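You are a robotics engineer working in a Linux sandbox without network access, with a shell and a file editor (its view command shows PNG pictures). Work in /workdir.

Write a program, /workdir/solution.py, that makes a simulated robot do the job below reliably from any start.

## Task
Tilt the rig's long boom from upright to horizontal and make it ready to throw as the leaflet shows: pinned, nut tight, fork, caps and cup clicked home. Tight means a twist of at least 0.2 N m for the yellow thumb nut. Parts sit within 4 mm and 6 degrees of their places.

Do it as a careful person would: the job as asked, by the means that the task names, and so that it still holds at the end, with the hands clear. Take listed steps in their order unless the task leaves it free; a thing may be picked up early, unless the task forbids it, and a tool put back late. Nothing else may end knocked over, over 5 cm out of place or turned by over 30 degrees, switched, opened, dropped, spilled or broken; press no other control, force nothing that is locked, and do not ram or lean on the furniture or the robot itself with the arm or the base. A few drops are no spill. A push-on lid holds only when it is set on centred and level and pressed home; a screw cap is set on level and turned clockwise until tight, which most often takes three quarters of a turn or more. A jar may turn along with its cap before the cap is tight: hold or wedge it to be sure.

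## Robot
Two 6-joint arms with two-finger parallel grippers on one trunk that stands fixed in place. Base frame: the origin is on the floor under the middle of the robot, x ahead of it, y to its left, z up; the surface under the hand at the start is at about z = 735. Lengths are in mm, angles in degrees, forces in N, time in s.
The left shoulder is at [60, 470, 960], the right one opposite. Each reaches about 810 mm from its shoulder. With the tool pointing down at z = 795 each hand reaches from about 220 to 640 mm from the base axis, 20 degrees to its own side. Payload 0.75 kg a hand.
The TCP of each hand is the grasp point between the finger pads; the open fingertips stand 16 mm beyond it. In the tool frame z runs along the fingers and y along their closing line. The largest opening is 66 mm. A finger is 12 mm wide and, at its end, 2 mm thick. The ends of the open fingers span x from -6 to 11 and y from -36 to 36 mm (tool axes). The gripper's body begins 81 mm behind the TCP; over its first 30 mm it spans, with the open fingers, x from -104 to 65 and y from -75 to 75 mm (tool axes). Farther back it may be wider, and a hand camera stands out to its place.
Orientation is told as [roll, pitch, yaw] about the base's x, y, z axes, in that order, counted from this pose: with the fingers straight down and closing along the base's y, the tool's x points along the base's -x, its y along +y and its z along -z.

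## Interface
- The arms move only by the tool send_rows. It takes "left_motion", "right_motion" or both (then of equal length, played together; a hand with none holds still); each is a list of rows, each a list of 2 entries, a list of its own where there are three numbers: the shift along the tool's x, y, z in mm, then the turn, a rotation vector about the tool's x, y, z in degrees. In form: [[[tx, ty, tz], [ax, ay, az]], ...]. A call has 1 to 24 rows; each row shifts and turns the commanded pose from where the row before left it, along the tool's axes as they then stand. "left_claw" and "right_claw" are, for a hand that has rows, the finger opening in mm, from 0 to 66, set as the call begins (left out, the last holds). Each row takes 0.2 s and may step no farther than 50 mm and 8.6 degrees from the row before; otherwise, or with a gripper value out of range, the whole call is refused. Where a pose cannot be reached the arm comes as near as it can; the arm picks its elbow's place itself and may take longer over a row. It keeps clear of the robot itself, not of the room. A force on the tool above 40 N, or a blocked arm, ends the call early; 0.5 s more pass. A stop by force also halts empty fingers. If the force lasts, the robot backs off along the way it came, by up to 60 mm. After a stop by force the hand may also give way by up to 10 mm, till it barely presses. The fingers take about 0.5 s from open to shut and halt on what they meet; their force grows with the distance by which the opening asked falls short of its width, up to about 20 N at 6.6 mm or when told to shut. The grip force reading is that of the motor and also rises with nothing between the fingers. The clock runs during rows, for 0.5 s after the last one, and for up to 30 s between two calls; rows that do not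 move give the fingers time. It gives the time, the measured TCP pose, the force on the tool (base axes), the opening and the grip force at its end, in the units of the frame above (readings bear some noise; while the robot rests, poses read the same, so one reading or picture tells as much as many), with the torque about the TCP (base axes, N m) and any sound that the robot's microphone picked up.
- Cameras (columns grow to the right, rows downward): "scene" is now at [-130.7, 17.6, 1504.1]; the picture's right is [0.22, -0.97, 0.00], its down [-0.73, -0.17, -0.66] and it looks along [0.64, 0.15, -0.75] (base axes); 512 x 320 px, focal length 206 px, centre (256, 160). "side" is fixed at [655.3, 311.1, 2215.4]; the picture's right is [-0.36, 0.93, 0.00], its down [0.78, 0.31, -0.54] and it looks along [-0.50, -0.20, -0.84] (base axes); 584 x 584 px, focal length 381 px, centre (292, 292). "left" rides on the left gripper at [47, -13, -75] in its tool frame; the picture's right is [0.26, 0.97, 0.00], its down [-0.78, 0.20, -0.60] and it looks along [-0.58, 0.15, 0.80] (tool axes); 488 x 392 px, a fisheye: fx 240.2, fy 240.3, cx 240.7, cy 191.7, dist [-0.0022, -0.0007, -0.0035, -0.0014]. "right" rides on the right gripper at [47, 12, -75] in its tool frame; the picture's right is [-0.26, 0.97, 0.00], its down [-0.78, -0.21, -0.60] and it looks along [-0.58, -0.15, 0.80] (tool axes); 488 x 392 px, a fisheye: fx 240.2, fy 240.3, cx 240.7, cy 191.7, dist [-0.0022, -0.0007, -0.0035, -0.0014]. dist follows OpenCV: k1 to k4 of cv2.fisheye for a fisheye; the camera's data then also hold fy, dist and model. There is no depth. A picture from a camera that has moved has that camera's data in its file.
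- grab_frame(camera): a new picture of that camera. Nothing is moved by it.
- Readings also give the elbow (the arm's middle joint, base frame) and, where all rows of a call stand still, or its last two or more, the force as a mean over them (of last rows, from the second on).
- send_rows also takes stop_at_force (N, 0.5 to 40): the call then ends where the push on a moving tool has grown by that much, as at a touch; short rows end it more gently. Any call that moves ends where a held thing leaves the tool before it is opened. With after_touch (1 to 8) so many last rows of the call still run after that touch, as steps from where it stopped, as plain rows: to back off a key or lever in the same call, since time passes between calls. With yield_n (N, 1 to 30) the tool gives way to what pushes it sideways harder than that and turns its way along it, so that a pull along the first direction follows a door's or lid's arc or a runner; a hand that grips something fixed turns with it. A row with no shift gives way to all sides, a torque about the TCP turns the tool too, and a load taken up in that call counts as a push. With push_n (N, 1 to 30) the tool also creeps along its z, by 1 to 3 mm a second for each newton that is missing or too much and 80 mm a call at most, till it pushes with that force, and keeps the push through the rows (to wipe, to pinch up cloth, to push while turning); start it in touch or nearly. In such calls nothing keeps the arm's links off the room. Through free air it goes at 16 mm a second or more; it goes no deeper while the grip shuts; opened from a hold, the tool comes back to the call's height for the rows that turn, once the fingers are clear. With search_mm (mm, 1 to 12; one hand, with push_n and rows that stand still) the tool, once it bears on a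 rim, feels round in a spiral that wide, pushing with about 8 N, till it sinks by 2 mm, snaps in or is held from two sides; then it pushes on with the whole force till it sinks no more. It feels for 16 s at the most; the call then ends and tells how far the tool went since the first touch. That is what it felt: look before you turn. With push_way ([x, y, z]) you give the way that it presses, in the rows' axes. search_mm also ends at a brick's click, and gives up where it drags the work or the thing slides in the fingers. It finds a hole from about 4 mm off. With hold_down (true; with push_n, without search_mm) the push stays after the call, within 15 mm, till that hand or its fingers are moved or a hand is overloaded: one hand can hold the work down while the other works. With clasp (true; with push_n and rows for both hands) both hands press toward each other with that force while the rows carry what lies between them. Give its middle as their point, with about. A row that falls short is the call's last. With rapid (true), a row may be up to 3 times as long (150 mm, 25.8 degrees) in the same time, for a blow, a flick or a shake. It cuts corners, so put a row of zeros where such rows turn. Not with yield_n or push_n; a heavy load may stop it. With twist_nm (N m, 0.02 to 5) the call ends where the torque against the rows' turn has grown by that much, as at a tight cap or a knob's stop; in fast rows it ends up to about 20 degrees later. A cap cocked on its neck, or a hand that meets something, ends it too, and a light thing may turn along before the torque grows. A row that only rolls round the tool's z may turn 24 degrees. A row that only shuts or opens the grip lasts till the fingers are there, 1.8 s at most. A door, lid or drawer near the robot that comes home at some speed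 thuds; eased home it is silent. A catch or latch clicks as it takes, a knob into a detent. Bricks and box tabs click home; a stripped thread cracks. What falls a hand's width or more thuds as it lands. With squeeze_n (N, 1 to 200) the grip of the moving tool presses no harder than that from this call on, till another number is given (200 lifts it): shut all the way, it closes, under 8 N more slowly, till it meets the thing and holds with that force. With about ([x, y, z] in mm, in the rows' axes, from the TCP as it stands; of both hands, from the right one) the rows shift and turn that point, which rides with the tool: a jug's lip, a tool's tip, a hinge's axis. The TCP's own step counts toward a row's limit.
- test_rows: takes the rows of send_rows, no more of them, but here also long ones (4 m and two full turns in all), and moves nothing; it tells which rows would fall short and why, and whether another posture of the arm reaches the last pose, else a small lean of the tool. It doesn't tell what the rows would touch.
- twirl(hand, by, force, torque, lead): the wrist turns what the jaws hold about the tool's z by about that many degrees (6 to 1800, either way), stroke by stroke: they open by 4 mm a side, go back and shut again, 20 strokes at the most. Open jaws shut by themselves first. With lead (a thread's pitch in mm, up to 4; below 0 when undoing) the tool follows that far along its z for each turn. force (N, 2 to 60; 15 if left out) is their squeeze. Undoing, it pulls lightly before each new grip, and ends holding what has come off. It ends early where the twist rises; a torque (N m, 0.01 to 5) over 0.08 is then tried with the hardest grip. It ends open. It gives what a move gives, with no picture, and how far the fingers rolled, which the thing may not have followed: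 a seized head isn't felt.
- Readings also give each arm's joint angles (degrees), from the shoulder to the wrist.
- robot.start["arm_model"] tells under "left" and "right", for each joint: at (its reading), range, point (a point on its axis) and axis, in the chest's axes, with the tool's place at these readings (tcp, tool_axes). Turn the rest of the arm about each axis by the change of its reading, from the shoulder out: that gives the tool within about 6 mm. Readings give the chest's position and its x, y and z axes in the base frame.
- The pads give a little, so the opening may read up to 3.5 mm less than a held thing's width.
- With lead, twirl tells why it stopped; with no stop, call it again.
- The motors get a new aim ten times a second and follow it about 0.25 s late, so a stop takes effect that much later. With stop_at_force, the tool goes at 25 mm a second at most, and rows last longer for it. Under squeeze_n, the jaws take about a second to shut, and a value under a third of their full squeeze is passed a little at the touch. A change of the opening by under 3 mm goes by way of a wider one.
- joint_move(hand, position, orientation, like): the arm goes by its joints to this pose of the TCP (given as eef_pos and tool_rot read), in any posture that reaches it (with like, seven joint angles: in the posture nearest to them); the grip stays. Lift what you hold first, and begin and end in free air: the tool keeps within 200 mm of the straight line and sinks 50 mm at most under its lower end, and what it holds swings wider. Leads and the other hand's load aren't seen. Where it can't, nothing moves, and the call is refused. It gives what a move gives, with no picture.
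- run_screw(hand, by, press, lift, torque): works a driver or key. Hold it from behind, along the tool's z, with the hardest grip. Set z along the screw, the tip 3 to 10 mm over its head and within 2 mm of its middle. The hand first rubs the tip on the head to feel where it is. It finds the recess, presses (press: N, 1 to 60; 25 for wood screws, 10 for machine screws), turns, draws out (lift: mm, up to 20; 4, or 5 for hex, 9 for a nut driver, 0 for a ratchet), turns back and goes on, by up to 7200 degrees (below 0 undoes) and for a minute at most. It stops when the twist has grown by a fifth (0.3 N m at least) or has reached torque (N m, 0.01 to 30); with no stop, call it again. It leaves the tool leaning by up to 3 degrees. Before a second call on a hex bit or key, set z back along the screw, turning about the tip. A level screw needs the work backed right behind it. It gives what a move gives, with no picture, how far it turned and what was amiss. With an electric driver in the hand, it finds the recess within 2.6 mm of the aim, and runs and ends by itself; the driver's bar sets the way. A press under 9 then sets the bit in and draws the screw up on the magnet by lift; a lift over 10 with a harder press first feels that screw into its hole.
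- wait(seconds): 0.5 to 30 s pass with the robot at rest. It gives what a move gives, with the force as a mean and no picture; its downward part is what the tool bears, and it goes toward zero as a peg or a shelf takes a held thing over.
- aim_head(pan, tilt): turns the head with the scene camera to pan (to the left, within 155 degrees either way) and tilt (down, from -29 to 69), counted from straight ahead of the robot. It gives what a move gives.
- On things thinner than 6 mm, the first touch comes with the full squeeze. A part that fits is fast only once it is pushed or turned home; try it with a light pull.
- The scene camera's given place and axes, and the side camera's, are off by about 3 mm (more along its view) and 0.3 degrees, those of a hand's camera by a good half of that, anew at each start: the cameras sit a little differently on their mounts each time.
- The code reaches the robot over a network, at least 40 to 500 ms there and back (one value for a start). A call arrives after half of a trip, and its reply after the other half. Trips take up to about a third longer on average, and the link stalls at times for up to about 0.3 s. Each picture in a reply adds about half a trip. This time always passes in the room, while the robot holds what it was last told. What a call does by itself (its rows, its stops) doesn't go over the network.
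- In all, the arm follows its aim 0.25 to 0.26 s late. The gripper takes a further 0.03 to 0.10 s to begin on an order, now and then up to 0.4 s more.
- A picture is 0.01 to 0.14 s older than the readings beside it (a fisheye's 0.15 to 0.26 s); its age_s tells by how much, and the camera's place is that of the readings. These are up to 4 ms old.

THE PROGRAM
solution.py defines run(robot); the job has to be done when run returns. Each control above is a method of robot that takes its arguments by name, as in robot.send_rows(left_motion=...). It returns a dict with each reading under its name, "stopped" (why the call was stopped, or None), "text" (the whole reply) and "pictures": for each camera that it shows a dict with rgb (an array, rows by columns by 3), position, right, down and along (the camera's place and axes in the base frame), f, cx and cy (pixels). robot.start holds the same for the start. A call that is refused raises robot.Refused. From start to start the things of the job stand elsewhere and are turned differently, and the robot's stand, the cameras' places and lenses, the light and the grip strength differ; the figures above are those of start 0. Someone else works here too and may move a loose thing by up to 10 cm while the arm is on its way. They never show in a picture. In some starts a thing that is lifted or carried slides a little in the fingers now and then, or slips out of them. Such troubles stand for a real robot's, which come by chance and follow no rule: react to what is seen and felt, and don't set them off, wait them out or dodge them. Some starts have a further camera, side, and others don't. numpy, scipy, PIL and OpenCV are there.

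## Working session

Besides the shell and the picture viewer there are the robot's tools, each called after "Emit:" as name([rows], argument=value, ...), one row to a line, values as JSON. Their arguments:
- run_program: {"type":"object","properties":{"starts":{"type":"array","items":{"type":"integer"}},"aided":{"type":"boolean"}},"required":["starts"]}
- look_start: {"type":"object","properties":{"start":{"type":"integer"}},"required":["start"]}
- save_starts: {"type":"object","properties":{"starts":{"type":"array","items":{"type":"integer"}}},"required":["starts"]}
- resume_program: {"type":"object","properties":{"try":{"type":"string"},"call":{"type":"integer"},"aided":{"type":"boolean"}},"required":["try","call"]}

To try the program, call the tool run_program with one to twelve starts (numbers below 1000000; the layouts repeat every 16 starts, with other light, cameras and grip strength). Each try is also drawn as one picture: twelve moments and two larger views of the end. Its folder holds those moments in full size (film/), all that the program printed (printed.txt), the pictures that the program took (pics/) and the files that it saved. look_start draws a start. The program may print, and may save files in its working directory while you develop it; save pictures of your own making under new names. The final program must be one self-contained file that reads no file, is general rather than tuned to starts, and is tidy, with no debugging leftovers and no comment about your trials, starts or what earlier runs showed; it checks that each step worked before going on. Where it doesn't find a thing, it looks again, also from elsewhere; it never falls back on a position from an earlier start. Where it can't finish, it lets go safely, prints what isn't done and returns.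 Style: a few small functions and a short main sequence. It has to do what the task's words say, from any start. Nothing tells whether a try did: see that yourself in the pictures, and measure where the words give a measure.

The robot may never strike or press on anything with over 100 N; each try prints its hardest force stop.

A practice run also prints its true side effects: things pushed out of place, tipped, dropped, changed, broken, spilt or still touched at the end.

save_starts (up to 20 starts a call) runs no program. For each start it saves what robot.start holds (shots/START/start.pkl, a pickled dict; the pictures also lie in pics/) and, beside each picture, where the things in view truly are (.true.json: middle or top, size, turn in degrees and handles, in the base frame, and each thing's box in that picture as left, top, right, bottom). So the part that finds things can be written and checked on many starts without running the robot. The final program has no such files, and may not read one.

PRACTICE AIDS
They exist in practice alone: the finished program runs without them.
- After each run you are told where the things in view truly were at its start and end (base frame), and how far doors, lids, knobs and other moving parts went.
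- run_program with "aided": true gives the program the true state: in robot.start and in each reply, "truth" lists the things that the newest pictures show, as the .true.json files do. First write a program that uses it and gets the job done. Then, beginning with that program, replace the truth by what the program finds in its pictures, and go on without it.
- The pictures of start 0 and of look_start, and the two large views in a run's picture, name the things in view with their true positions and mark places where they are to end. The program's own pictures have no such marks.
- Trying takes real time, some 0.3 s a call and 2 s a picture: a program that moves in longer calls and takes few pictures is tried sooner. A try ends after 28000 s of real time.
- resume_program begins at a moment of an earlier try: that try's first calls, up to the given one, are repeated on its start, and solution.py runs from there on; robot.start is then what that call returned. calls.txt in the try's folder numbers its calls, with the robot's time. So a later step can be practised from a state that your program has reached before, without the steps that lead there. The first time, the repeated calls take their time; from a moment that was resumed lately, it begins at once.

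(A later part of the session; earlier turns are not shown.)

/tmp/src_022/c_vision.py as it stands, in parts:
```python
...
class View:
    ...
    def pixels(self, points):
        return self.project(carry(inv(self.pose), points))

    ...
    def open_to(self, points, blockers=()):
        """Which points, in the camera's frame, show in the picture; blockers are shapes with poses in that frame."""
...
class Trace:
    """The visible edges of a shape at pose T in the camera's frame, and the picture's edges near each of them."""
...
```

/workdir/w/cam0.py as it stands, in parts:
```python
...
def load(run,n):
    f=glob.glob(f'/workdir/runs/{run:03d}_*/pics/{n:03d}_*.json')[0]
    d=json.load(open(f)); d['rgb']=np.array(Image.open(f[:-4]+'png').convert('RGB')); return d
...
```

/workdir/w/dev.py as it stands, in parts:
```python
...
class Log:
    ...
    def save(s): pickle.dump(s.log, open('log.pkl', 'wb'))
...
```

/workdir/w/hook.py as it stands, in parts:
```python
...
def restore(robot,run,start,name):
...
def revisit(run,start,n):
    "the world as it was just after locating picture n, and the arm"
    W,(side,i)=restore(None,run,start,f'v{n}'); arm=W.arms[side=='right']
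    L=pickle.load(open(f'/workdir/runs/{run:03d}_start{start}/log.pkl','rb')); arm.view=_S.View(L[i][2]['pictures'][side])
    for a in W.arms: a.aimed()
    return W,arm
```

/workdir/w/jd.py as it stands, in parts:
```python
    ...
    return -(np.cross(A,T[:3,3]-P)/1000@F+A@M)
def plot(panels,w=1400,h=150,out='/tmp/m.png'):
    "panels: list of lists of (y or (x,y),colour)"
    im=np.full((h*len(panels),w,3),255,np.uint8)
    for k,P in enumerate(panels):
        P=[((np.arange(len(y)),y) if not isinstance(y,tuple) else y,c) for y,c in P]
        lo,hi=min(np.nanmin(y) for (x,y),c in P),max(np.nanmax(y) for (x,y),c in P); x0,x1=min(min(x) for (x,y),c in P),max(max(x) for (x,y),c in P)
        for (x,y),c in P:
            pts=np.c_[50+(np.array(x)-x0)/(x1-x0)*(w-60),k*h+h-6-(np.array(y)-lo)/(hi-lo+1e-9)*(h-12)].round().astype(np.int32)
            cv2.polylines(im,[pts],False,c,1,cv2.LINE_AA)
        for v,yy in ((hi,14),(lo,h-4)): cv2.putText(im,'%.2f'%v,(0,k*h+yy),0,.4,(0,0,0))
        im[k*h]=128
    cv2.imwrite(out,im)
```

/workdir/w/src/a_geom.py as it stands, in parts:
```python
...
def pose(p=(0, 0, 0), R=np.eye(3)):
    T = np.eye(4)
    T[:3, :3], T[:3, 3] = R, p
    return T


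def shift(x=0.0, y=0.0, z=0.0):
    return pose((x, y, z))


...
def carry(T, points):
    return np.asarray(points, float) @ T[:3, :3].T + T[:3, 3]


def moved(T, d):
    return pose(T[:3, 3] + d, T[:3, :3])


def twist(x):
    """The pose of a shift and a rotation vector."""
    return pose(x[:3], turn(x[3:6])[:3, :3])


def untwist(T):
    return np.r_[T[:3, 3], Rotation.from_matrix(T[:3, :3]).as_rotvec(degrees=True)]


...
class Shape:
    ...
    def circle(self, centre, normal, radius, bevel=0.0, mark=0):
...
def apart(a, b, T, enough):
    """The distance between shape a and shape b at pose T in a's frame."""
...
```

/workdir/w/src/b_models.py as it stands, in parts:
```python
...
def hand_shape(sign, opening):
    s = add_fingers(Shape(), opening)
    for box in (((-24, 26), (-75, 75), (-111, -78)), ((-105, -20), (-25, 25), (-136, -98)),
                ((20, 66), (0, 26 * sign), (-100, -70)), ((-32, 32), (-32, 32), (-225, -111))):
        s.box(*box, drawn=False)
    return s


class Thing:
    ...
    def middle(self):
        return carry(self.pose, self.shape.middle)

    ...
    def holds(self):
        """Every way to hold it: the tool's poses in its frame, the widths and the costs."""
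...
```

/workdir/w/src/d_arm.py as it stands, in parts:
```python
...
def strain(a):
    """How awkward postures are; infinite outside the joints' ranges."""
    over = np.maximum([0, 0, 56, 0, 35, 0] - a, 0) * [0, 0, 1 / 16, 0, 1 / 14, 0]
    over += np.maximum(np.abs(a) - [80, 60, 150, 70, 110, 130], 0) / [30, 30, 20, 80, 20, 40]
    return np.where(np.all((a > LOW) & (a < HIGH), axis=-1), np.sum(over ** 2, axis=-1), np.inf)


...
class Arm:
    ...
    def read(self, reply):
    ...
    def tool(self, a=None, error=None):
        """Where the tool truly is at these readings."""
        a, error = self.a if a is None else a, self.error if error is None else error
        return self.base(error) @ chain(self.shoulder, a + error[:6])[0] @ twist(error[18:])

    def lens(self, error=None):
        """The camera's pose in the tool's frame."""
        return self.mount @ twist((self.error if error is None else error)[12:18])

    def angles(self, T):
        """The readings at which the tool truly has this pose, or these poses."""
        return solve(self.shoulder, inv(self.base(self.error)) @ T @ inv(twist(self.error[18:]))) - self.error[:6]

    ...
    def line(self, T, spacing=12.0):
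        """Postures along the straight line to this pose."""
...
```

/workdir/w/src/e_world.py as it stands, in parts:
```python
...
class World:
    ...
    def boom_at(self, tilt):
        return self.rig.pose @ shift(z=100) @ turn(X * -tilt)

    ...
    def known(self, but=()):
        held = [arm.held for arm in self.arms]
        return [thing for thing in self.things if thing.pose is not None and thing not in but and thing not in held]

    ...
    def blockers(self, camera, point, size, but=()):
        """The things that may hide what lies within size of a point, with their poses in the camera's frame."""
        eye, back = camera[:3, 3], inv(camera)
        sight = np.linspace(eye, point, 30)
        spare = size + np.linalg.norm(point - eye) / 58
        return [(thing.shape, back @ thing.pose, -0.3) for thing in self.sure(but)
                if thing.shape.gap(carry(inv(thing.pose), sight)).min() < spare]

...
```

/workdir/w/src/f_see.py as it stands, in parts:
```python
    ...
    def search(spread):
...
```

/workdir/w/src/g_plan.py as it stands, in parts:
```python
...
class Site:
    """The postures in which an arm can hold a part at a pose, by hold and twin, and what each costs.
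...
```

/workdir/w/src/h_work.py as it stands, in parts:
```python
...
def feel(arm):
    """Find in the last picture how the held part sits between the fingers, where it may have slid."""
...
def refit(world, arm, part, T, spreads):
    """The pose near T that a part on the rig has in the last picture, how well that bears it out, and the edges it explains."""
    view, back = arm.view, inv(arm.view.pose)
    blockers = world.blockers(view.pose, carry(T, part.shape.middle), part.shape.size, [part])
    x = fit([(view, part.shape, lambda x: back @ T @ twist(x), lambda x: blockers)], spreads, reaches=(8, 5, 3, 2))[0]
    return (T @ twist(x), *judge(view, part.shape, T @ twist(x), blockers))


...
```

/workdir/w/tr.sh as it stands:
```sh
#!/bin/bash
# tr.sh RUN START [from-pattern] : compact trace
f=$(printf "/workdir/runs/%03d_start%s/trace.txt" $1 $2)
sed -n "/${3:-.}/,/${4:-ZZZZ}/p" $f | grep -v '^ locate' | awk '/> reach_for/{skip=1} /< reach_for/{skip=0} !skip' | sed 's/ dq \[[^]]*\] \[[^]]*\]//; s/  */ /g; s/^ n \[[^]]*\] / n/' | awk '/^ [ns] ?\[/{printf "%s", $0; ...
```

```bash
cd /workdir; sed -n 140,280p w/src/c_vision.py; cd w; cat > /tmp/x.py <<'E'
from hook import *
import h_work as S, glob
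from PIL import Image, ImageDraw
ims=[]
for st,ns in ((5,(50,52,54,56)),(14,(59,61)),(2,None),(11,None),(15,None)):
    if ns is None:
        L=open(f'/workdir/runs/024_start{st}/trace.txt').read().split('##### mount cup')[1].split('== end')[0].split('pick cup')[-1]
        ns=[int(l.split()[1]) for l in L.split('\n') if l.startswith(' feel')][-1:]
    for n in ns:
        W,arm=revisit(24,st,n); v=arm.view; S.feel(arm)
        ext=W.parts[2]; ext.pose=S.refit(W,arm,ext,ext.pose,(0.6,0.5,0.1,0.1,0.1,0.5))[0]
        cup=arm.tool()@arm.in_hand; c=v.pixels(S.carry(cup,(0,0,9.8))); k=14; h=16
        x0,y0=np.round(c-h).astype(int)
        im=v.rgb[y0:y0+2*h,x0:x0+2*h]; im=(255*(np.clip(im,0,255)/im.max())**.8).astype(np.uint8); im=cv2.resize(im,None,fx=k,fy=k,interpolation=cv2.INTER_CUBIC)
        a=np.linspace(0,6.283,24); ring=np.c_[np.cos(a),np.sin(a),0*a]
        for T,p,r,col in ((cup,(0,0,9.8),3.35,(0,255,255)),(cup,(0,0,0),3.35,(255,255,0)),(ext.pose,(0,-135.5,18),2.9,(0,255,0))):
            for u in v.pixels(S.carry(T,ring*r+p)): cv2.circle(im,tuple(np.round((u-[x0,y0]+.5)*k-.5).astype(int)),2,col,-1)
        P=S.carry(ext.pose,(0,-135.5,18))
        for d,col in ((S.X,(255,0,0)),(S.Y,(0,120,255))):
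            u=v.pixels(np.array([P,P+d])); u=np.round((u-[x0,y0]+.5)*k-.5).astype(int); cv2.line(im,tuple(u[0]),tuple(u[1]),col,1)
        cv2.putText(im,f'{st}/{n}',(5,20),0,.7,(255,255,255),1); ims.append(im)
while len(ims)%3: ims.append(ims[0]*0)
Image.fromarray(np.vstack([np.hstack(ims[i:i+3]) for i in range(0,len(ims),3)])).save('/tmp/m.png')
E
python - < /tmp/x.py
```

```text
            self.search(reach)

    def profile(self, reach):
        """The strength of the picture's edges across each sample, every half pixel."""
        steps = np.arange(-reach - 1, reach + 1.01, 0.5)
        line = self.pixels[:, None] + self.normal[:, None] * steps[:, None]
        side = self.normal[:, None, ::-1] * [0.6, -0.6]
        colours = (sample(self.view.smooth, line + side) + sample(self.view.smooth, line - side)) / 2
        change = colours[:, 2:] - colours[:, :-2]
        size = np.where((self.kind == 2)[:, None], np.maximum(change.mean(axis=2), 0), np.sqrt(np.mean(change ** 2, axis=2)))
        return size / (colours.mean(axis=(1, 2))[:, None] + 25)

    def search(self, reach):
        size = self.profile(reach)
        left, mid, right = size[:, :-2], size[:, 1:-1], size[:, 2:]
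        peak = np.where((mid > left) & (mid >= right), mid, 0)
        place = np.arange(-reach, reach + 0.01, 0.5) + 0.25 * np.clip((right - left) / np.maximum(2 * mid - left - right, 1e-6), -1, 1)
        if self.colour is not None:
            within = sample(self.view.tint(self.colour), self.pixels[:, None] + self.normal[:, None] * (place[..., None] - 2))
            peak = peak * np.where((self.kind == 1)[:, None], np.clip(2 * within, 0.1, 1), 1)
        best = np.argsort(-peak, axis=1)[:, :3]
        self.places = np.take_along_axis(place, best, 1)
        peak = np.take_along_axis(peak, best, 1)
        self.strength = peak ** 2 / (peak ** 2 + 0.035 ** 2) * np.sqrt(peak / np.maximum(peak[:, :1], 1e-6))

    def misfit(self, T, width):
        """Each sample's distance from its edge in pixels, its weight, and its slope by a twist of the shape."""
        at = carry(T, self.points)
        pixels = self.view.project(at)
        off = np.sum((pixels - self.pixels) * self.normal, 1)[:, None] - self.places
        trust = self.strength / (1 + (off / width) ** 2) ** 2
        pick = np.arange(len(off)), trust.argmax(axis=1)
        push = np.stack([np.sum((self.view.project(at + 0.05 * axis) - pixels) * self.normal, 1) for axis in T[:3, :3].T], 1) * 20
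        return off[pick], trust[pick] * self.weight, np.c_[push, np.cross(self.points, push) * RAD]

    def share(self, T):
        """The share of the visible edges that the picture bears out."""
        return self.misfit(T, 1.5)[1].sum() / self.weight.sum() if len(self.points) else 0.0


PIXEL_NOISE = 0.7


def fit(terms, prior, start=None, reaches=(6, 3, 2)):
    """Fit parameters x to pictures. A term is (view, shape, x -> pose in the camera's frame, x -> blockers).

    prior holds the spread of each parameter about zero, or is an information matrix.
    Returns x, the information that the pictures gave, the share of edges borne out, and their amount.
    """
    prior = np.diag(1 / np.square(prior, dtype=float)) if np.ndim(prior) == 1 else prior
    x = np.zeros(len(prior)) if start is None else np.array(start, float)
    for reach in reaches:
        traces = [(Trace(view, shape, place(x), blockers(x), reach), place) for view, shape, place, blockers in terms]
        traces = [(trace, place) for trace, place in traces if len(trace.points)]
        chains = [slope(lambda v, back=inv(place(x)): small_twist(back @ place(v)), x) for _, place in traces]
        for width in np.geomspace(reach, max(reach / 3, 1.0), 4):
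            told, pull = np.zeros_like(prior), -prior @ x
            for (trace, place), chain in zip(traces, chains):
                off, weight, rate = trace.misfit(place(x), width)
                rate = rate @ chain
                told += rate.T @ (rate * weight[:, None]) / PIXEL_NOISE ** 2
                pull -= rate.T @ (off * weight) / PIXEL_NOISE ** 2
            x = x + np.linalg.solve(told + prior, pull)
    amount = sum(trace.weight.sum() for trace, _ in traces)
    return x, told, sum(trace.share(place(x)) * trace.weight.sum() for trace, place in traces) / max(amount, 1e-6), amount


def small_twist(T):
    return np.r_[T[:3, 3], np.array([T[2, 1] - T[1, 2], T[0, 2] - T[2, 0], T[1, 0] - T[0, 1]]) / (2 * RAD)]


def edge_maps(view, blur):
    """How strong the picture's edges are across each of eight directions."""
    dx, dy = (cv2.Sobel(view.smooth, cv2.CV_32F, *order) / 8 for order in ((1, 0), (0, 1)))
    level = cv2.GaussianBlur(view.smooth.mean(axis=2), (0, 0), 3) + 25
    maps = []
    for a in np.arange(8) * np.pi / 8:
        across, along = (np.mean((dx * np.cos(b) + dy * np.sin(b)) ** 2, axis=2) / level ** 2 for b in (a, a + np.pi / 2))
        size = np.maximum(across - along, 0) / (across + along + 0.04 ** 2) * view.usable
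        size = cv2.GaussianBlur(size.astype(np.float32), (0, 0), blur)
        maps.append(size - 0.7 * cv2.GaussianBlur(size, (0, 0), 6))
    return np.array(maps)


def few(traces, places, count):
    """Some evenly spread edge samples, in the camera's frame, and which of the eight directions each faces."""
    points = np.vstack([carry(T, trace.points) for trace, T in zip(traces, places)])
    normal, weight = np.vstack([t.normal for t in traces]), np.concatenate([t.weight for t in traces])
    keep = np.searchsorted(np.cumsum(weight), np.linspace(0, weight.sum(), count + 2)[1:-1])
    return points[keep].astype(np.float32), np.round(np.arctan2(normal[keep, 1], normal[keep, 0]) * 8 / np.pi).astype(int) % 8


def agreement(view, maps, points, way):
    """How well each set of points lies on the picture's edges."""
    pixels = view.project(points)
    col, row = (np.clip(np.round(pixels[..., k]), 0, maps.shape[2 - k] - 1).astype(int) for k in (0, 1))
    return maps[way, row, col].mean(axis=1)


def peaks(scores, places, count):
    """The best few of the scores whose places lie more than 1 apart."""
    scores, found = np.array(scores), []
    for _ in range(count):
        found.append(scores.argmax())
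        scores[np.linalg.norm(places - places[found[-1]], axis=1) < 1] = -np.inf
    return found


def swings(view, traces, places, limit, count=4):
    """Turns of the camera, best first, that lay the traced shapes on the picture's edges."""
    maps, (points, way) = edge_maps(view, 1.2), few(traces, places, 400)
    flat, roll = np.arange(-limit, limit + 0.01, 0.45), np.arange(-limit, limit + 0.01, 1.5)
    grid = np.array([v for v in itertools.product(flat, flat, roll) if np.linalg.norm(v) <= 1.1 * limit])
    turns = grid @ between(Z, points.mean(axis=0))[:3, :3].T
    scores = [agreement(view, maps, points @ Rotation.from_rotvec(some, degrees=True).as_matrix().astype(np.float32), way)
              for some in np.array_split(turns, 1 + len(turns) // 1000)]
    return turns[peaks(np.concatenate(scores), grid * [1, 1, 0.3], count)]


def on_table(T, x):
    """A pose after a slide and a turn on the table."""
    return moved(pose(T[:3, 3], turn(Z * x[2])[:3, :3] @ T[:3, :3]), (x[0], x[1], 0))


def sweep(view, shapes, spots, yaws, blockers=()):
    """The pose on the table at which these shapes, each at its own offset, best lie on the picture's edges."""
    maps, back, middle, scores = edge_maps(view, 1.3), inv(view.pose), spots.mean(axis=0), []
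    offsets = ((spots - middle) @ view.pose[:3, :3]).astype(np.float32)
    for yaw in yaws:
        places = [back @ pose(middle) @ turn(Z * yaw) @ T for _, T in shapes]
        points, way = few([Trace(view, shape, T, reach=0) for (shape, _), T in zip(shapes, places)], places, 90)
        scores.append(agreement(view, maps, points + offsets[:, None], way))
    grid, fits = np.array([(*spot[:2], yaw) for yaw in yaws for spot in spots]), []
    for k in peaks(np.concatenate(scores), grid / [25, 25, 12], 10):
        start = on_table(shift(z=TABLE), grid[k])
        terms = [(view, shape, lambda x, T=T: back @ on_table(start, x) @ T, lambda x: blockers) for shape, T in shapes]
        x, _, share, _ = fit(terms, (30, 30, 10), reaches=(4, 3, 2))
        fits.append((share, on_table(start, x)))
    return max(fits, key=lambda found: found[0])
```

View /tmp/m.png

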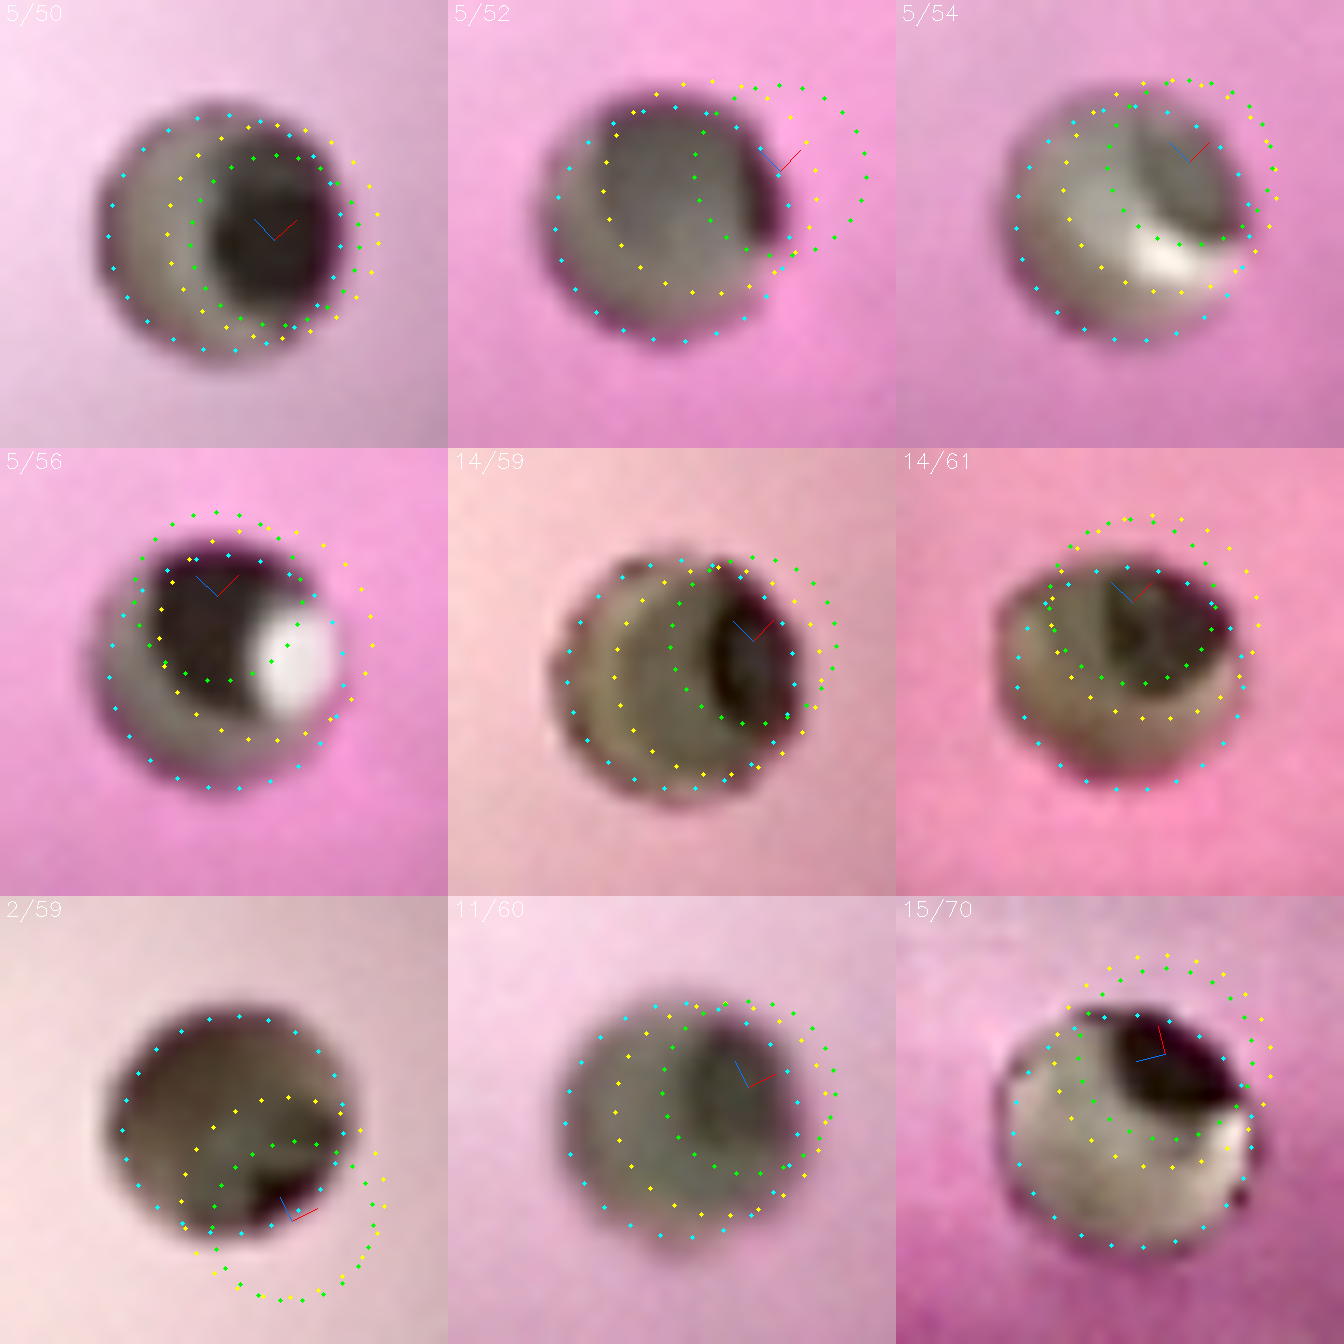

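```bash
cd /workdir/w; cat > /tmp/x.py <<'E'
from hook import *
import h_work as S, glob
from PIL import Image, ImageDraw
found=[]
for st in (2,5,10,11,14,15):
    for f in glob.glob(f'/workdir/runs/024_start{st}/cp_v*.pkl'):
        n=int(f.split('_v')[-1][:-4]); d=pickle.load(open(f,'rb')); T,fixed,merit=d['things'][2]
        if T is None or any(h is not None and h in(2,5) for a,h in d['arms']) or d['things'][5][1] or (not fixed and merit<.4): continue
        found.append((st,n))
res=[]; LOG={}
for st,n in found:
    W,(side,i)=restore(None,24,st,f'v{n}'); arm=W.arms[side=='right']; ext=W.parts[2]
    cam=arm.tool()@arm.lens(); P=S.carry(ext.pose,(0,-135.5,14)); q=S.carry(S.inv(cam),P); d=np.linalg.norm(q)
    if d<170 and q[2]/d>.65: res.append((d,st,n,(cam[2,3]-P[2])/d))
res.sort(); ims=[]
for d,st,n,el in res:
    W,arm=revisit(24,st,n); v=arm.view; ext=W.parts[2]
    if not v.open_to(S.carry(S.inv(v.pose)@ext.pose,[(0,-135.5,19),(0,-142,11)])).all(): continue
    ext.pose=S.refit(W,arm,ext,ext.pose,(0.6,0.5,0.1,0.1,0.1,0.5) if ext.fixed else (3,3,.1,.1,.1,3))[0]
    c=v.pixels(S.carry(ext.pose,(0,-133,12))); k=6; h=36
    x0,y0=np.round(c-h).astype(int)
    im=v.rgb[max(y0,0):y0+2*h,max(x0,0):x0+2*h]
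    if im.shape[:2]!=(2*h,2*h): continue
    im=(255*(np.clip(im,0,255)/im.max())**.8).astype(np.uint8); im=cv2.resize(im,None,fx=k,fy=k,interpolation=cv2.INTER_CUBIC)
    for u in S.Trace(v,ext.shape,S.inv(v.pose)@ext.pose,[],0).pixels: cv2.circle(im,tuple(np.round((u-[x0,y0]+.5)*k-.5).astype(int)),1,(0,255,0),-1)
    cv2.putText(im,f'{st}/{n} d{d:.0f} el{el:.2f}',(5,20),0,.6,(255,0,0),1); ims.append(im)
    if len(ims)==12: break
while len(ims)%4: ims.append(ims[0]*0)
Image.fromarray(np.vstack([np.hstack(ims[i:i+4]) for i in range(0,len(ims),4)])).save('/tmp/m.png')
E
python - < /tmp/x.py
```

```text
(no output)
```

View /tmp/m.png

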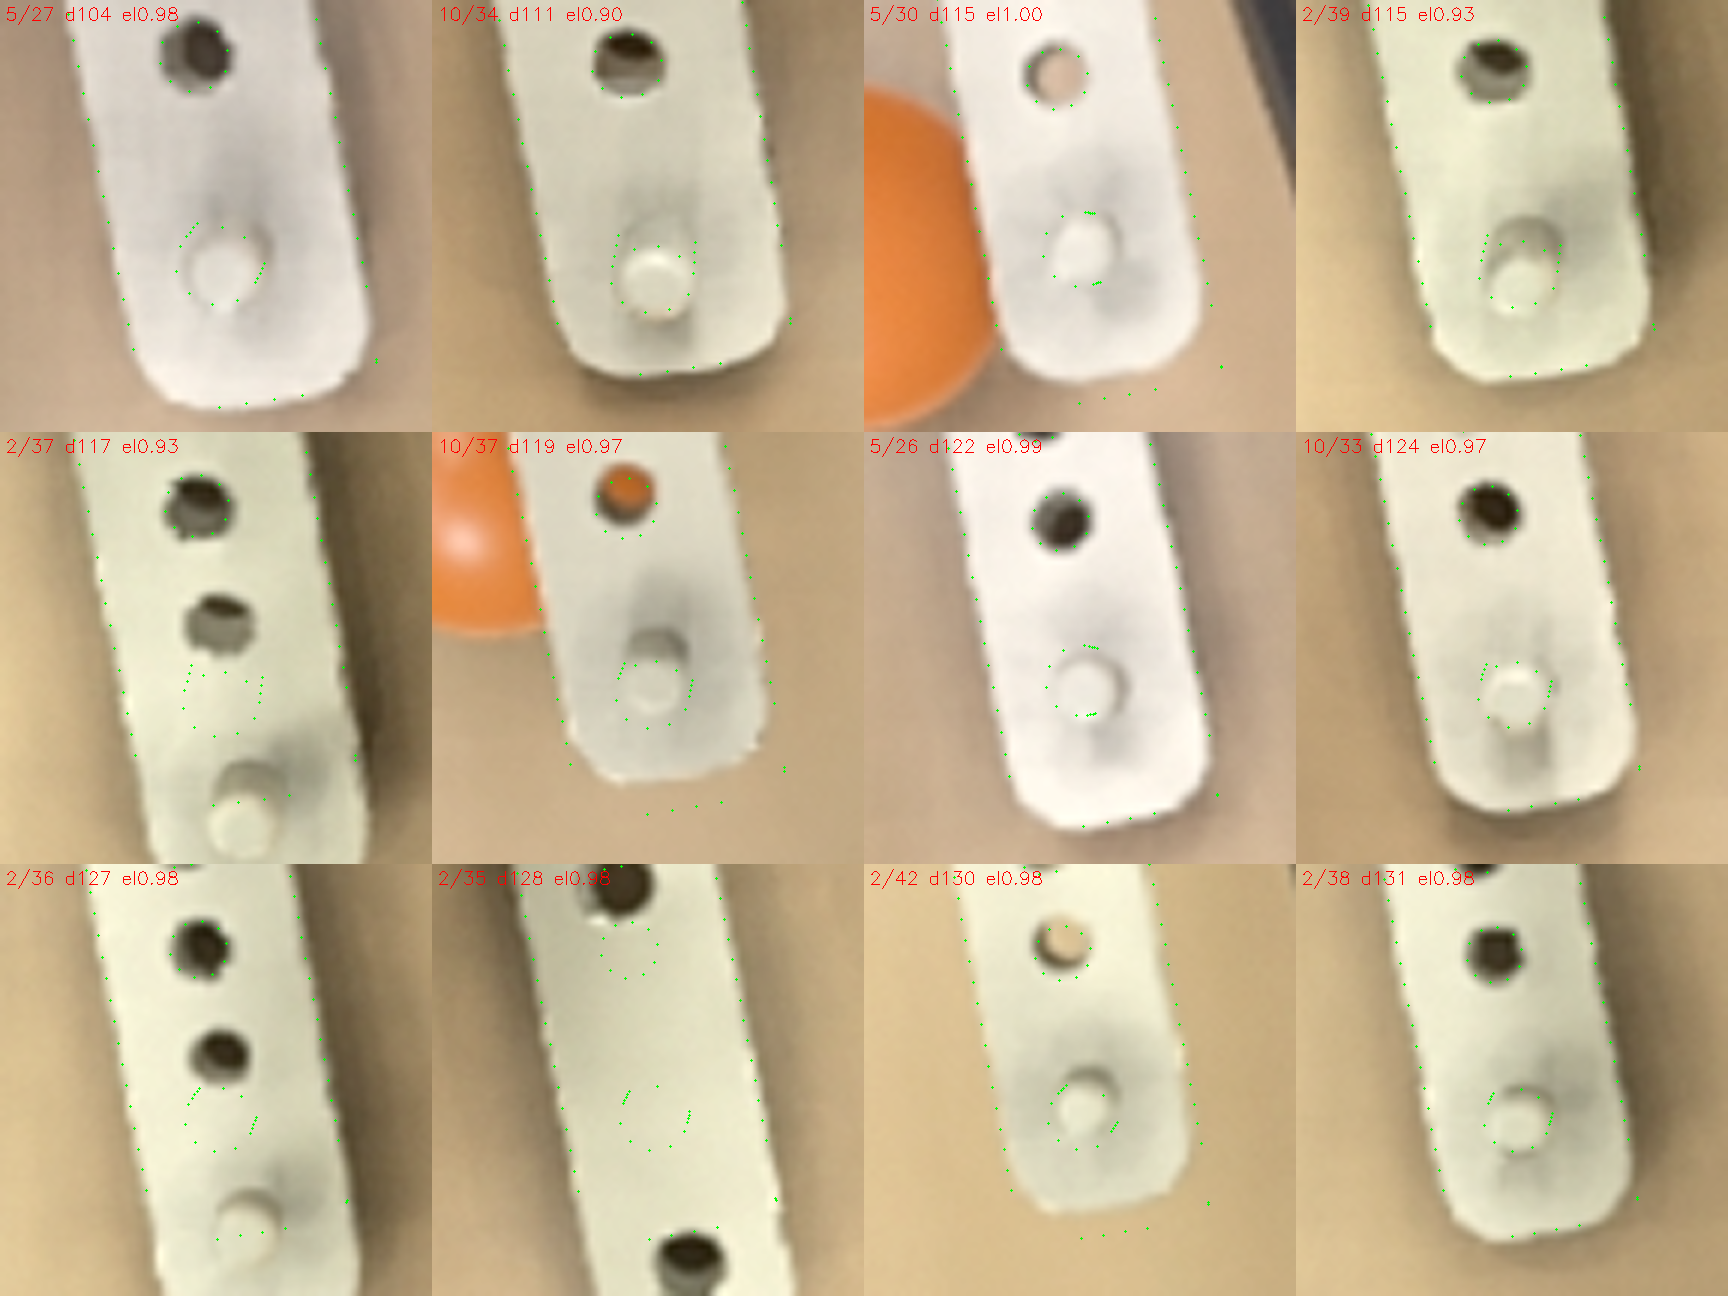

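```bash
cd /workdir/w; cat > /tmp/x.py <<'E'
from hook import *
import h_work as S, glob
np.set_printoptions(precision=1,suppress=True,linewidth=150)
for st in (2,11,15,5,14):
    L=open(f'/workdir/runs/024_start{st}/trace.txt').read().split('##### mount cup')[1].split('== end')[0].split('pick cup')[-1]
    for n in [int(l.split()[1]) for l in L.split('\n') if l.startswith(' feel')]:
        W,arm=revisit(24,st,n); v=arm.view; S.feel(arm); ext=W.parts[2]
        nominal=W.boom_at(0)@S.pose((0,-148,5.9)); back=S.inv(v.pose)
        bl=W.blockers(v.pose,ext.middle(),ext.shape.size,[ext]); out=[]
        for p in (0,-1.5,-3):
            x,told,share,amt=S.fit([(v,ext.shape,lambda x: back@nominal@S.twist(x),lambda x:bl)],(0.7,0.7,2,2,1,1.5),start=[0,0,0,p,0,0],reaches=(6,4,3,2))
            out.append((share,x,amt))
        share,x,amt=max(out,key=lambda o:o[0])
        P=lambda T: S.carry(S.inv(nominal)@T,(0,-135.5,18))-(0,-135.5,18)
        print(st,n,'tilt %.1f'%W.tilt,x,'%.2f %.0f'%(share,amt),'peg',P(nominal@S.twist(x)),'believed',P(ext.pose))
E
python - < /tmp/x.py
```

```text
2 58 tilt -0.2 [ 0.6 -0.5  0.6 -0.5  0.2 -0.7] 0.89 56 peg [-0.9 -0.4  1.7] believed [-1.2  1.2 -1. ]
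2 59 tilt -0.2 [ 0.6 -0.5  0.4 -0.7  0.2 -0.6] 0.90 64 peg [-0.9 -0.2  2. ] believed [-1.1  1.  -0.9]
11 58 tilt -0.1 [-0.  -0.3  0.5 -0.9 -0.8  0.3] 0.83 83 peg [0.5 0.  2.5] believed [ 0.6  0.9 -0.8]
11 59 tilt -0.1 [-0.   0.1 -0.4 -1.1 -0.7  0.4] 0.83 93 peg [0.7 0.4 2.2] believed [ 0.3  1.  -0.7]
11 60 tilt -0.1 [ 0.   0.1 -0.7 -1.3 -0.8  0.4] 0.83 90 peg [0.7 0.6 2.3] believed [ 0.5  1.  -0.6]
15 69 tilt -0.2 [ 0.2 -0.   0.5 -0.3 -0.3  0.5] 0.95 39 peg [1.2 0.1 1.2] believed [ 1.1  1.3 -0.9]
15 70 tilt -0.1 [ 0.2  0.1  0.2 -0.7 -0.1  0.5] 0.95 38 peg [1.4 0.3 1.7] believed [ 1.1  1.1 -0.7]
5 49 tilt -0.0 [ 0.8 -0.1 -0.4 -0.9 -0.6 -1.4] 0.90 85 peg [-2.7  0.2  1.8] believed [-2.7  0.9 -0.3]
5 50 tilt -0.0 [ 0.7 -0.1 -0.2 -1.1 -0.6 -1.3] 0.89 86 peg [-2.5  0.3  2.3] believed [-2.7  0.7 -0.2]
5 51 tilt -0.0 [ 0.4  0.   1.1 -2.8  0.2 -1.6] 0.87 109 peg [-3.2  1.1  7.8] believed [-2.8  0.9 -0.2]
5 52 tilt 0.0 [ 0.6  0.1  0.8 -2.6 -0.6 -1.2] 0.85 99 peg [-2.5  1.1  7. ] believed [-3.7  3.1  0.3]
5 53 tilt 0.0 [ 0.6  0.6  0.2 -1.1 -0.1 -1.3] 0.86 104 peg [-2.4  0.9  2.7] believed [-3.5  2.6  0.4]
5 54 tilt -0.0 [ 0.7  0.   0.2 -1.5 -0.5 -1.3] 0.86 94 peg [-2.5  0.6  3.7] believed [-2.8  1.5  0.3]
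5 55 tilt -0.0 [ 0.6  0.3  2.2 -3.1 -0.5 -1.5] 0.84 113 peg [-3.2  1.5  9.4] believed [-3.   1.3  0.4]
5 56 tilt -0.0 [ 0.6  0.3  4.7 -4.4 -0.7 -1.2] 0.86 103 peg [-2.4  2.1 14.9] believed [-4.2  3.8  0.8]
14 57 tilt -0.7 [ 0.8 -0.2 -0.3 -1.1  0.3 -1.3] 0.90 88 peg [-2.1  0.2  2.4] believed [-2.9 -0.1 -3.4]
14 58 tilt -0.7 [ 0.7 -0.1 -0.5 -1.  -0.3 -1.2] 0.89 91 peg [-2.4  0.3  1.8] believed [-2.5  1.9 -3. ]
14 59 tilt -0.7 [ 0.6 -0.3 -0.4 -1.2  0.3 -1.2] 0.89 89 peg [-2.1  0.1  2.3] believed [-2.9  1.8 -2.9]
14 60 tilt -0.7 [ 0.7 -0.1  1.7 -2.   0.3 -1.3] 0.87 85 peg [-2.2  0.6  6.4] believed [-2.7  1.8 -2.7]
14 61 tilt -0.7 [ 0.6  0.4 -0.1 -2.  -0.6 -0.9] 0.86 111 peg [-1.8  1.1  4.7] believed [-2.7  3.1 -2.5]
```

```bash
cd /workdir; for s in 5 14; do W=200 w/tr.sh 24 $s '##### mount cup' | sed '/== end/q' | tac | sed '/^pick cup/q' | tac | grep '^ feel'; done; W=260 w/tr.sh 24 14 '##### mount cup' | sed -n '/##### click_home/,$p' | sed '/== end/q' | grep -v '^ feel\|^ n\|glide' | cut -c1-330
```

```text
 feel 49 [ 0.5 -0.2 0.5 0.1 0.8 0.4] 51/1580 52/1579 
 feel 50 [ 0.4 -0.1 0.4 0.2 0.2 -0.1] 51/1398 52/1396 
 feel 51 [0.9 0. 0.1 0. 6.7 0.1] 70/4903 72/4906 
 feel 52 [ 1. -0.1 0.1 0.5 7.2 -0.1] 71/4575 73/4575 
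 feel 53 [ 0.8 -0.1 0.2 0.5 6.1 0.2] 66/3689 70/3697 
 feel 54 [ 1.1 -0.1 0.1 0.6 7.2 -0.2] 69/4547 71/4547 
 feel 55 [ 1. -0. 0.1 0.1 7. -0.1] 69/4176 72/4174 
 feel 56 [ 1. -0. 0.1 0.2 7.3 -0.4] 68/4622 71/4623 
 feel 57 [ 0.6 -0.1 0.4 0.1 1.4 0.9] 60/2256 61/2254 
 feel 58 [ 0.4 -0.2 0.4 0.8 0.1 -0.5] 58/2013 59/2013 
 feel 59 [ 0.5 -0.1 0.4 0.3 0.6 0.7] 58/2141 61/2140 
 feel 60 [ 1.3 -0. 0.6 0.3 11.9 0.4] 67/4998 71/5000 
 feel 61 [ 1.5 -0. 0.5 0.1 12.2 0.3] 71/4934 74/4935 
##### click_home
< reach_for None 26s
 s[4] [ 0.1 0.2 -0.3] [5.1, -7.4, 8.8] s[6] [ 0. -0.1 0. ] [9.7, -11.6, 11.2] s[8] [-0.1 -0.1 0. ] [10.4, -13.9, 12.5] s[10] [-0.4 0.1 0.1] [9.6, -13.9, 10.8] s[12] [-0.2 0. -0.1] [14.0, -19.5, 12.2]
< press None 14s
 s[0] [ 0.1 -0.3 0. ] [8.9, -7.0, 5.5]
 mv [-3.2 18.7 40.8] miss [-1. 1.8 -3.7] F [9.9, -8.5, -0.5] o 34.1
< reach_for None 25s
 s[4] [-0.3 -0.8 -0.4] [0.5, 3.2, 9.4] s[6] [-0.3 -0.1 0.2] [8.7, 12.4, 7.7] s[8] [-0.3 -0.1 -0. ] [12.9, 16.7, 9.7] s[10] [-0.3 -0.3 -0.1] [9.9, 15.2, 10.0] s[12] [ 0.2 -2.4 -1.9] [13.6, 19.1, 10.6]
< press None 12s
 s[0] [0.2 0.4 0.6] [6.4, 6.1, 0.0] heard: pop
 mv [ -3.5 -18.4 41. ] miss [ 0.5 -0.2 -2.4] F [11.6, 10.4, -1.5] o 33.5
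< reach_for None 33s
 s[4] [ 0.2 -0. -0.1] [-3.4, 3.8, 10.6] s[6] [-0.1 -0.1 -0.1] [-1.6, 3.1, 12.7] s[8] [-0.3 -0. 0. ] [4.3, -0.5, 11.3] s[10] [-0.7 -0.1 0.1] [5.8, -2.2, 13.6] s[12] [-0.6 -0.1 0.1] [10.9, -5.0, 12.3]
< press None 13s
 s[0] [ 0. -0.3 -0.1] [-0.4, 0.0, -0.7]
 mv [-36.2 1.7 26.6] miss [-3.1 1.8 -5.8] F [5.5, -6.9, -4.9] o 35.7
< reach_for None 35s
< reach_for None 47s
 s[0] [-0.2 0.1 -0.2] [2.9, -10.4, -0.2]
 s[4] [0.9 0.7 1.7] [0.8, 3.5, 10.3] s[6] [-0.4 0.4 -0.2] [9.1, 10.2, 11.7] s[8] [-0.8 0.2 -0.4] [5.8, 8.0, 11.6] s[10] [-0.3 -0.1 -0.3] [7.6, 9.4, 10.9] s[12] [-0.5 -0.1 0. ] [8.6, 10.1, 11.6]
< press None 20s
 s[0] [-0.1 -0.2 0.3] [3.0, -7.2, 0.2]
 mv [-42.8 -11.2 7.6] miss [ 0.9 -1.9 -7.5] F [4.7, -12.8, -6.0] o 53.2
 mv [-185.1 488.9 149.6] miss [-1.7 -1.7 0.5] F [5.8, -0.3, 3.3] o 53.2
 s[0] [ 0.1 -1. -4. ] [4.6, 3.0, -2.0]
 mv [-2.3 -8.5 44.1] miss [ 1. -0. -1.3] F [0.0, -1.2, -5.2] o 60.1
== end True t 1042 call 597 tilt 0.0
```

```bash
cd /workdir; python - <<'E'
import glob,re,collections
C=collections.Counter(); out=[]
for f in sorted(glob.glob('runs/02[0-4]_start*/trace.txt')):
    part=None; L=open(f).read().split('\n')
    for i,l in enumerate(L):
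        if l.startswith('pick '): part=l.split()[1]
        if l.startswith('> enter'): j=i
        if l.startswith('< enter'):
            seg=L[j:i]; ok='False' not in ' '.join(x for x in seg if 'glide ->' in x)
            C[part,ok]+=1
            ns=[x for x in seg if x.startswith('    n')]
            mx=max(float(re.search(r'\] (-?\d+)( |$)',x).group(1)) for x in ns)
            nxt=[x for x in L[i+1:i+4] if 'seek' in x]
            if (not ok or mx>5) and part not in('cup','nut'): out.append((part,f[5:16],ok,mx,re.sub(r' +',' ',ns[-1].split(']',1)[1])[:34],re.sub(r'.*touch: ','',nxt[0])[:40] if nxt else ''))
print(sorted(C.items()))
for o in sorted(out): print(*o)
E
for s in 2 5 10 11 14 15; do W=520 w/tr.sh 24 $s '##### mount fork' '##### lower' | grep '^ n\|^ s\[\|seek' | grep -v '^ s\[0\] [^h]*$' | tail -2| rev | cut -c1-190 | rev; done
```

```text
Traceback (most recent call last):
  File "<stdin>", line 15, in <module>
TypeError: '<' not supported between instances of 'str' and 'NoneType'
bash: rev: command not found
bash: rev: command not found
bash: rev: command not found
bash: rev: command not found
bash: rev: command not found
bash: rev: command not found
bash: rev: command not found
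bash: rev: command not found
bash: rev: command not found
bash: rev: command not found
bash: rev: command not found
bash: rev: command not found
```

```bash
cd /workdir; python - <<'E'
import glob,re,collections
C=collections.Counter(); out=[]
for f in sorted(glob.glob('runs/02[0-4]_start*/trace.txt')):
    part='?'; L=open(f).read().split('\n')
    for i,l in enumerate(L):
        if l.startswith('pick '): part=l.split()[1]
        if l.startswith('> enter'): j=i
        if l.startswith('< enter'):
            seg=L[j:i]; ok='False' not in ' '.join(x for x in seg if 'glide ->' in x)
            C[part,ok]+=1
            ns=[x for x in seg if x.startswith('    n')]
            mx=max(float(re.search(r'\] (-?\d+)( |$)',x).group(1)) for x in ns)
            nxt=[x for x in L[i+1:i+4] if 'seek' in x]
            if (not ok or mx>5) and part not in('cup','nut'): out.append((part,f[5:16],ok,mx,re.sub(r' +',' ',ns[-1].split(']',1)[1])[:34],re.sub(r'.*touch: ','',nxt[0])[:40] if nxt else ''))
print(sorted(C.items()))
for o in sorted(out): print(*o)
E
for s in 2 5 10 11 14 15; do W=520 w/tr.sh 24 $s '##### mount fork' '##### lower' | grep '^ n\|^ s\[\|seek' | grep -v '^ s\[0\] [^h]*$' | tail -2| python -c "
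import sys
for l in sys.stdin: print(l.strip()[-170:])"; done
```

```text
[(('?', False), 1), (('cap', True), 19), (('cup', False), 10), (('cup', True), 3), (('disc', False), 7), (('disc', True), 19), (('extension', True), 10), (('fork', False), 3), (('fork', True), 13), (('nut', False), 5), (('nut', True), 6), (('pin', False), 1), (('pin', True), 11)]
? 020_start5/ False 8.0  [ -1.2 1.5 -10.6] 8 [-4.1, 1.2, -12.1]', 'heard: snap', 'sto
cap 023_start8/ True 6.0  [-0.1 0.4 -0.3] 6 
cap 024_start14 True 6.0  [-0.4 -0.6 -1.8] 6 
disc 022_start1/ False 7.0  [ -0.2 0.7 -34.9] 7 [0.5, 0.6, -16.3] stopped in row 2 (left
disc 022_start1/ False 11.0  [-0.8 0.1 -6.4] 11 [-0.8, -0.4, -9.1] stopped in row 2 (lef
disc 022_start4/ False 17.0  [-0.3 0.8 -6.4] 17 [-0.1, -0.1, -8.4] stopped in row 2 (lef
disc 023_start1/ False 9.0  [ -0.8 -0.2 -22.4] 9 [-0.9, -0.1, -24.5] stopped in row 2 (le
disc 023_start1/ False 16.0  [ -0.1 0.3 -18.4] 16 [0.8, -0.1, -20.8] stopped in row 2 (lef
disc 023_start9/ True 6.0  [ 0.5 -0.1 -0.9] 4 
disc 024_start11 False 9.0  [ -0.7 -0.3 -22.3] 9 [0.1, 0.1, -15.2] stopped in row 2 (left
disc 024_start11 False 9.0  [-0.3 0.4 -6.7] 9 [0.5, 0.4, -8.7] stopped in row 2 (left 
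disc 024_start11 True 6.0  [-0.4 -0.2 0.2] 4 
disc 024_start2/ True 6.0  [-0.6 -0.1 -1.7] 3 
extension 024_start10 True 6.0  [-0. -0.4 -0.8] 6 
fork 022_start3/ False 7.0  [-0.7 -0.2 -9.5] 7 [0.1, -0.1, -10.5] heard: snap stopped i
fork 023_start0/ False 8.0  [-1.3 -3. -9.5] 8 [-1.0, -2.2, -11.3] heard: snap stopped 
fork 024_start11 True 7.0  [ 0.3 -0.3 -1. ] 2 
fork 024_start2/ False 8.0  [ -1.3 0.3 -10. ] 8 [0.0, 0.1, -10.9] heard: snap stopped in
fork 024_start5/ True 6.0  [ 0.2 0.1 -1.6] 4 
pin 024_start15 False 5.0  [31. 3. 2.6] 5 [8.3, 1.3, 4.9]
-9.3] 2 n[-1.7 -0.6 -9.3] 3 n[-1.4 -0.7 -9.4] 3 n[-1.4 -0.8 -9.4] 3 n[ -1. 0.3 -10.2] 2 n[ -1. 0.4 -10.2] 4 n[ -0.9 0.3 -10.2] 5 n[ -1.1 0.4 -10.1] 5 n[ -1.3 0.3 -10. ] 8
l went since the first touch: [0.0, 0.1, -10.9] heard: snap stopped in row 2 (left hand): it sank and bears again, or is held from two sides; the commanded pose is now th
n[ 0.1 0.1 -2.4] 3 n[ 0.2 0.1 -1.6] 4
s[4] [ 0.4 0.3 -2.1] [6.2, -3.1, 8.5] heard: snap
n[-0.2 -0. -5. ] 4 n[-0. -0.1 -2.5] 4 n[-0.1 -0.1 -0.5] 4
s[4] [ 0.8 0.4 -1.1] [7.2, -3.4, 7.5] heard: snap
n[ 0.2 -0.7 -2.2] 3 n[ 0.3 -0.3 -1. ] 2
s[4] [-0.4 0.5 -1.5] [6.0, -3.1, 5.1] heard: snap
n[ 0.7 2.4 -1. ] 0
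s[4] [-0.1 -0.6 -2.6] [12.5, 11.2, 7.5] heard: snap
n[ 0.1 -0.1 -3.2] 4 n[ 0.2 0. -1. ] 5
s[4] [ 0.2 0.1 -2.5] [8.3, 10.8, 7.5] heard: snap
```

```bash
cd /workdir/w; cat > /tmp/x.py <<'E'
from hook import *
import h_work as S
np.set_printoptions(precision=1,suppress=True,linewidth=150)
W,arm=revisit(24,10,12)
for t in W.things:
    if t.pose is not None: print(t.name,S.untwist(t.pose).round(),end='; ')
print()
cap=min(W.parts[3:5],key=lambda p:-p.pose[0,3])
for arm in W.arms:
    s=S.Site(W,arm,cap,cap.pose); ok=np.argwhere(np.isfinite(s.costs)); print(arm.side,len(ok),s.costs.min())
    res=[]
    for k in map(tuple,ok):
        T=s.tools[k]; hand=S.hand_shape(arm.sign,round(s.openings[k[0]])); worst=[]
        for tool in (T,S.moved(T,s.out),T@S.shift(z=-20),T@S.shift(z=-45)):
            worst+=[(S.apart(hand,t.shape,S.inv(tool)@t.pose,13),t.name) for t in W.known([cap]) if np.linalg.norm(t.middle()-tool[:3,3])<t.shape.size+250]
            if not np.isfinite(S.strain(arm.angles(tool))): worst.append((-99,'reach'))
        res.append((min(worst),min([w for w in worst if w[1]!='ball']),s.costs[k].round(1),S.untwist(cap.holds[0][k[0]]).round()[[2,4]],arm.angles(T).round()))
    for r in sorted(res,key=lambda r:-r[1][0])[:6]: print(r)
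E
time python - < /tmp/x.py
```

```text
fork [ 407. -269.  744.   66.  -74.  -74.]; pin [382. 205. 744.   0.   0. 102.]; extension [ 362.  -81.  735.   -0.   -0. -175.]; cap [540. 255. 735.   0.   0.   0.]; cap [610. -35. 735.   0.   0.  -2.]; cup [433. -41. 735.   0.   0.   5.]; disc [470. 372. 735.   0.   0.  -2.]; disc [470. 221. 735.   0.   0.   3.]; disc [495. 131. 735.   0.   0.  -0.]; nut [540. 331. 735.   0.   0.  11.]; ball [534. -95. 761.   0.   0.   2.]; boom [562. 171. 835. -55.   0.  -0.]; rig [562. 171. 735.   0.   0.  -0.]; holder [ 456. -206.  735.    0.    0.    0.]; leaflet [701. 134. 735.   0.   0. -11.]; stand [0. 0. 0. 0. 0. 0.]; 
left 0 inf
right 7 0.2217796226997231
((np.float64(-14.096366545604102), 'ball'), (np.float64(5.849071352429135), 'rig'), np.float64(0.6), array([ 20., 135.]), array([ 33.,  64.,  54.,  45.,  25., -57.]))
((np.float64(-4.6688521314791736), 'ball'), (np.float64(5.595355931062244), 'rig'), np.float64(0.7), array([  14., -135.]), array([ 33.,  63.,  57.,  47.,  23., 119.]))
((np.float64(-1.0080386335850733), 'ball'), (np.float64(1.719802661270979), 'rig'), np.float64(1.9), array([  14., -135.]), array([  41.,   62.,   60.,  -32.,   16., -137.]))
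((np.float64(-6.790091044255714), 'ball'), (np.float64(1.5743190236941373), 'rig'), np.float64(1.6), array([ 20., 135.]), array([ 41.,  62.,  58., -29.,  17.,  39.]))
((np.float64(-0.12364462799763487), 'rig'), (np.float64(-0.12364462799763487), 'rig'), np.float64(0.3), array([ 20., 135.]), array([ 45.,  66.,  50., -43.,  31.,  64.]))
((np.float64(-7.876618358509575), 'cup'), (np.float64(-7.876618358509575), 'cup'), np.float64(0.2), array([  14., -135.]), array([  45.,   65.,   53.,  -45.,   30., -113.]))
real	0m2.131s
user	0m1.740s
sys	0m0.222s
```

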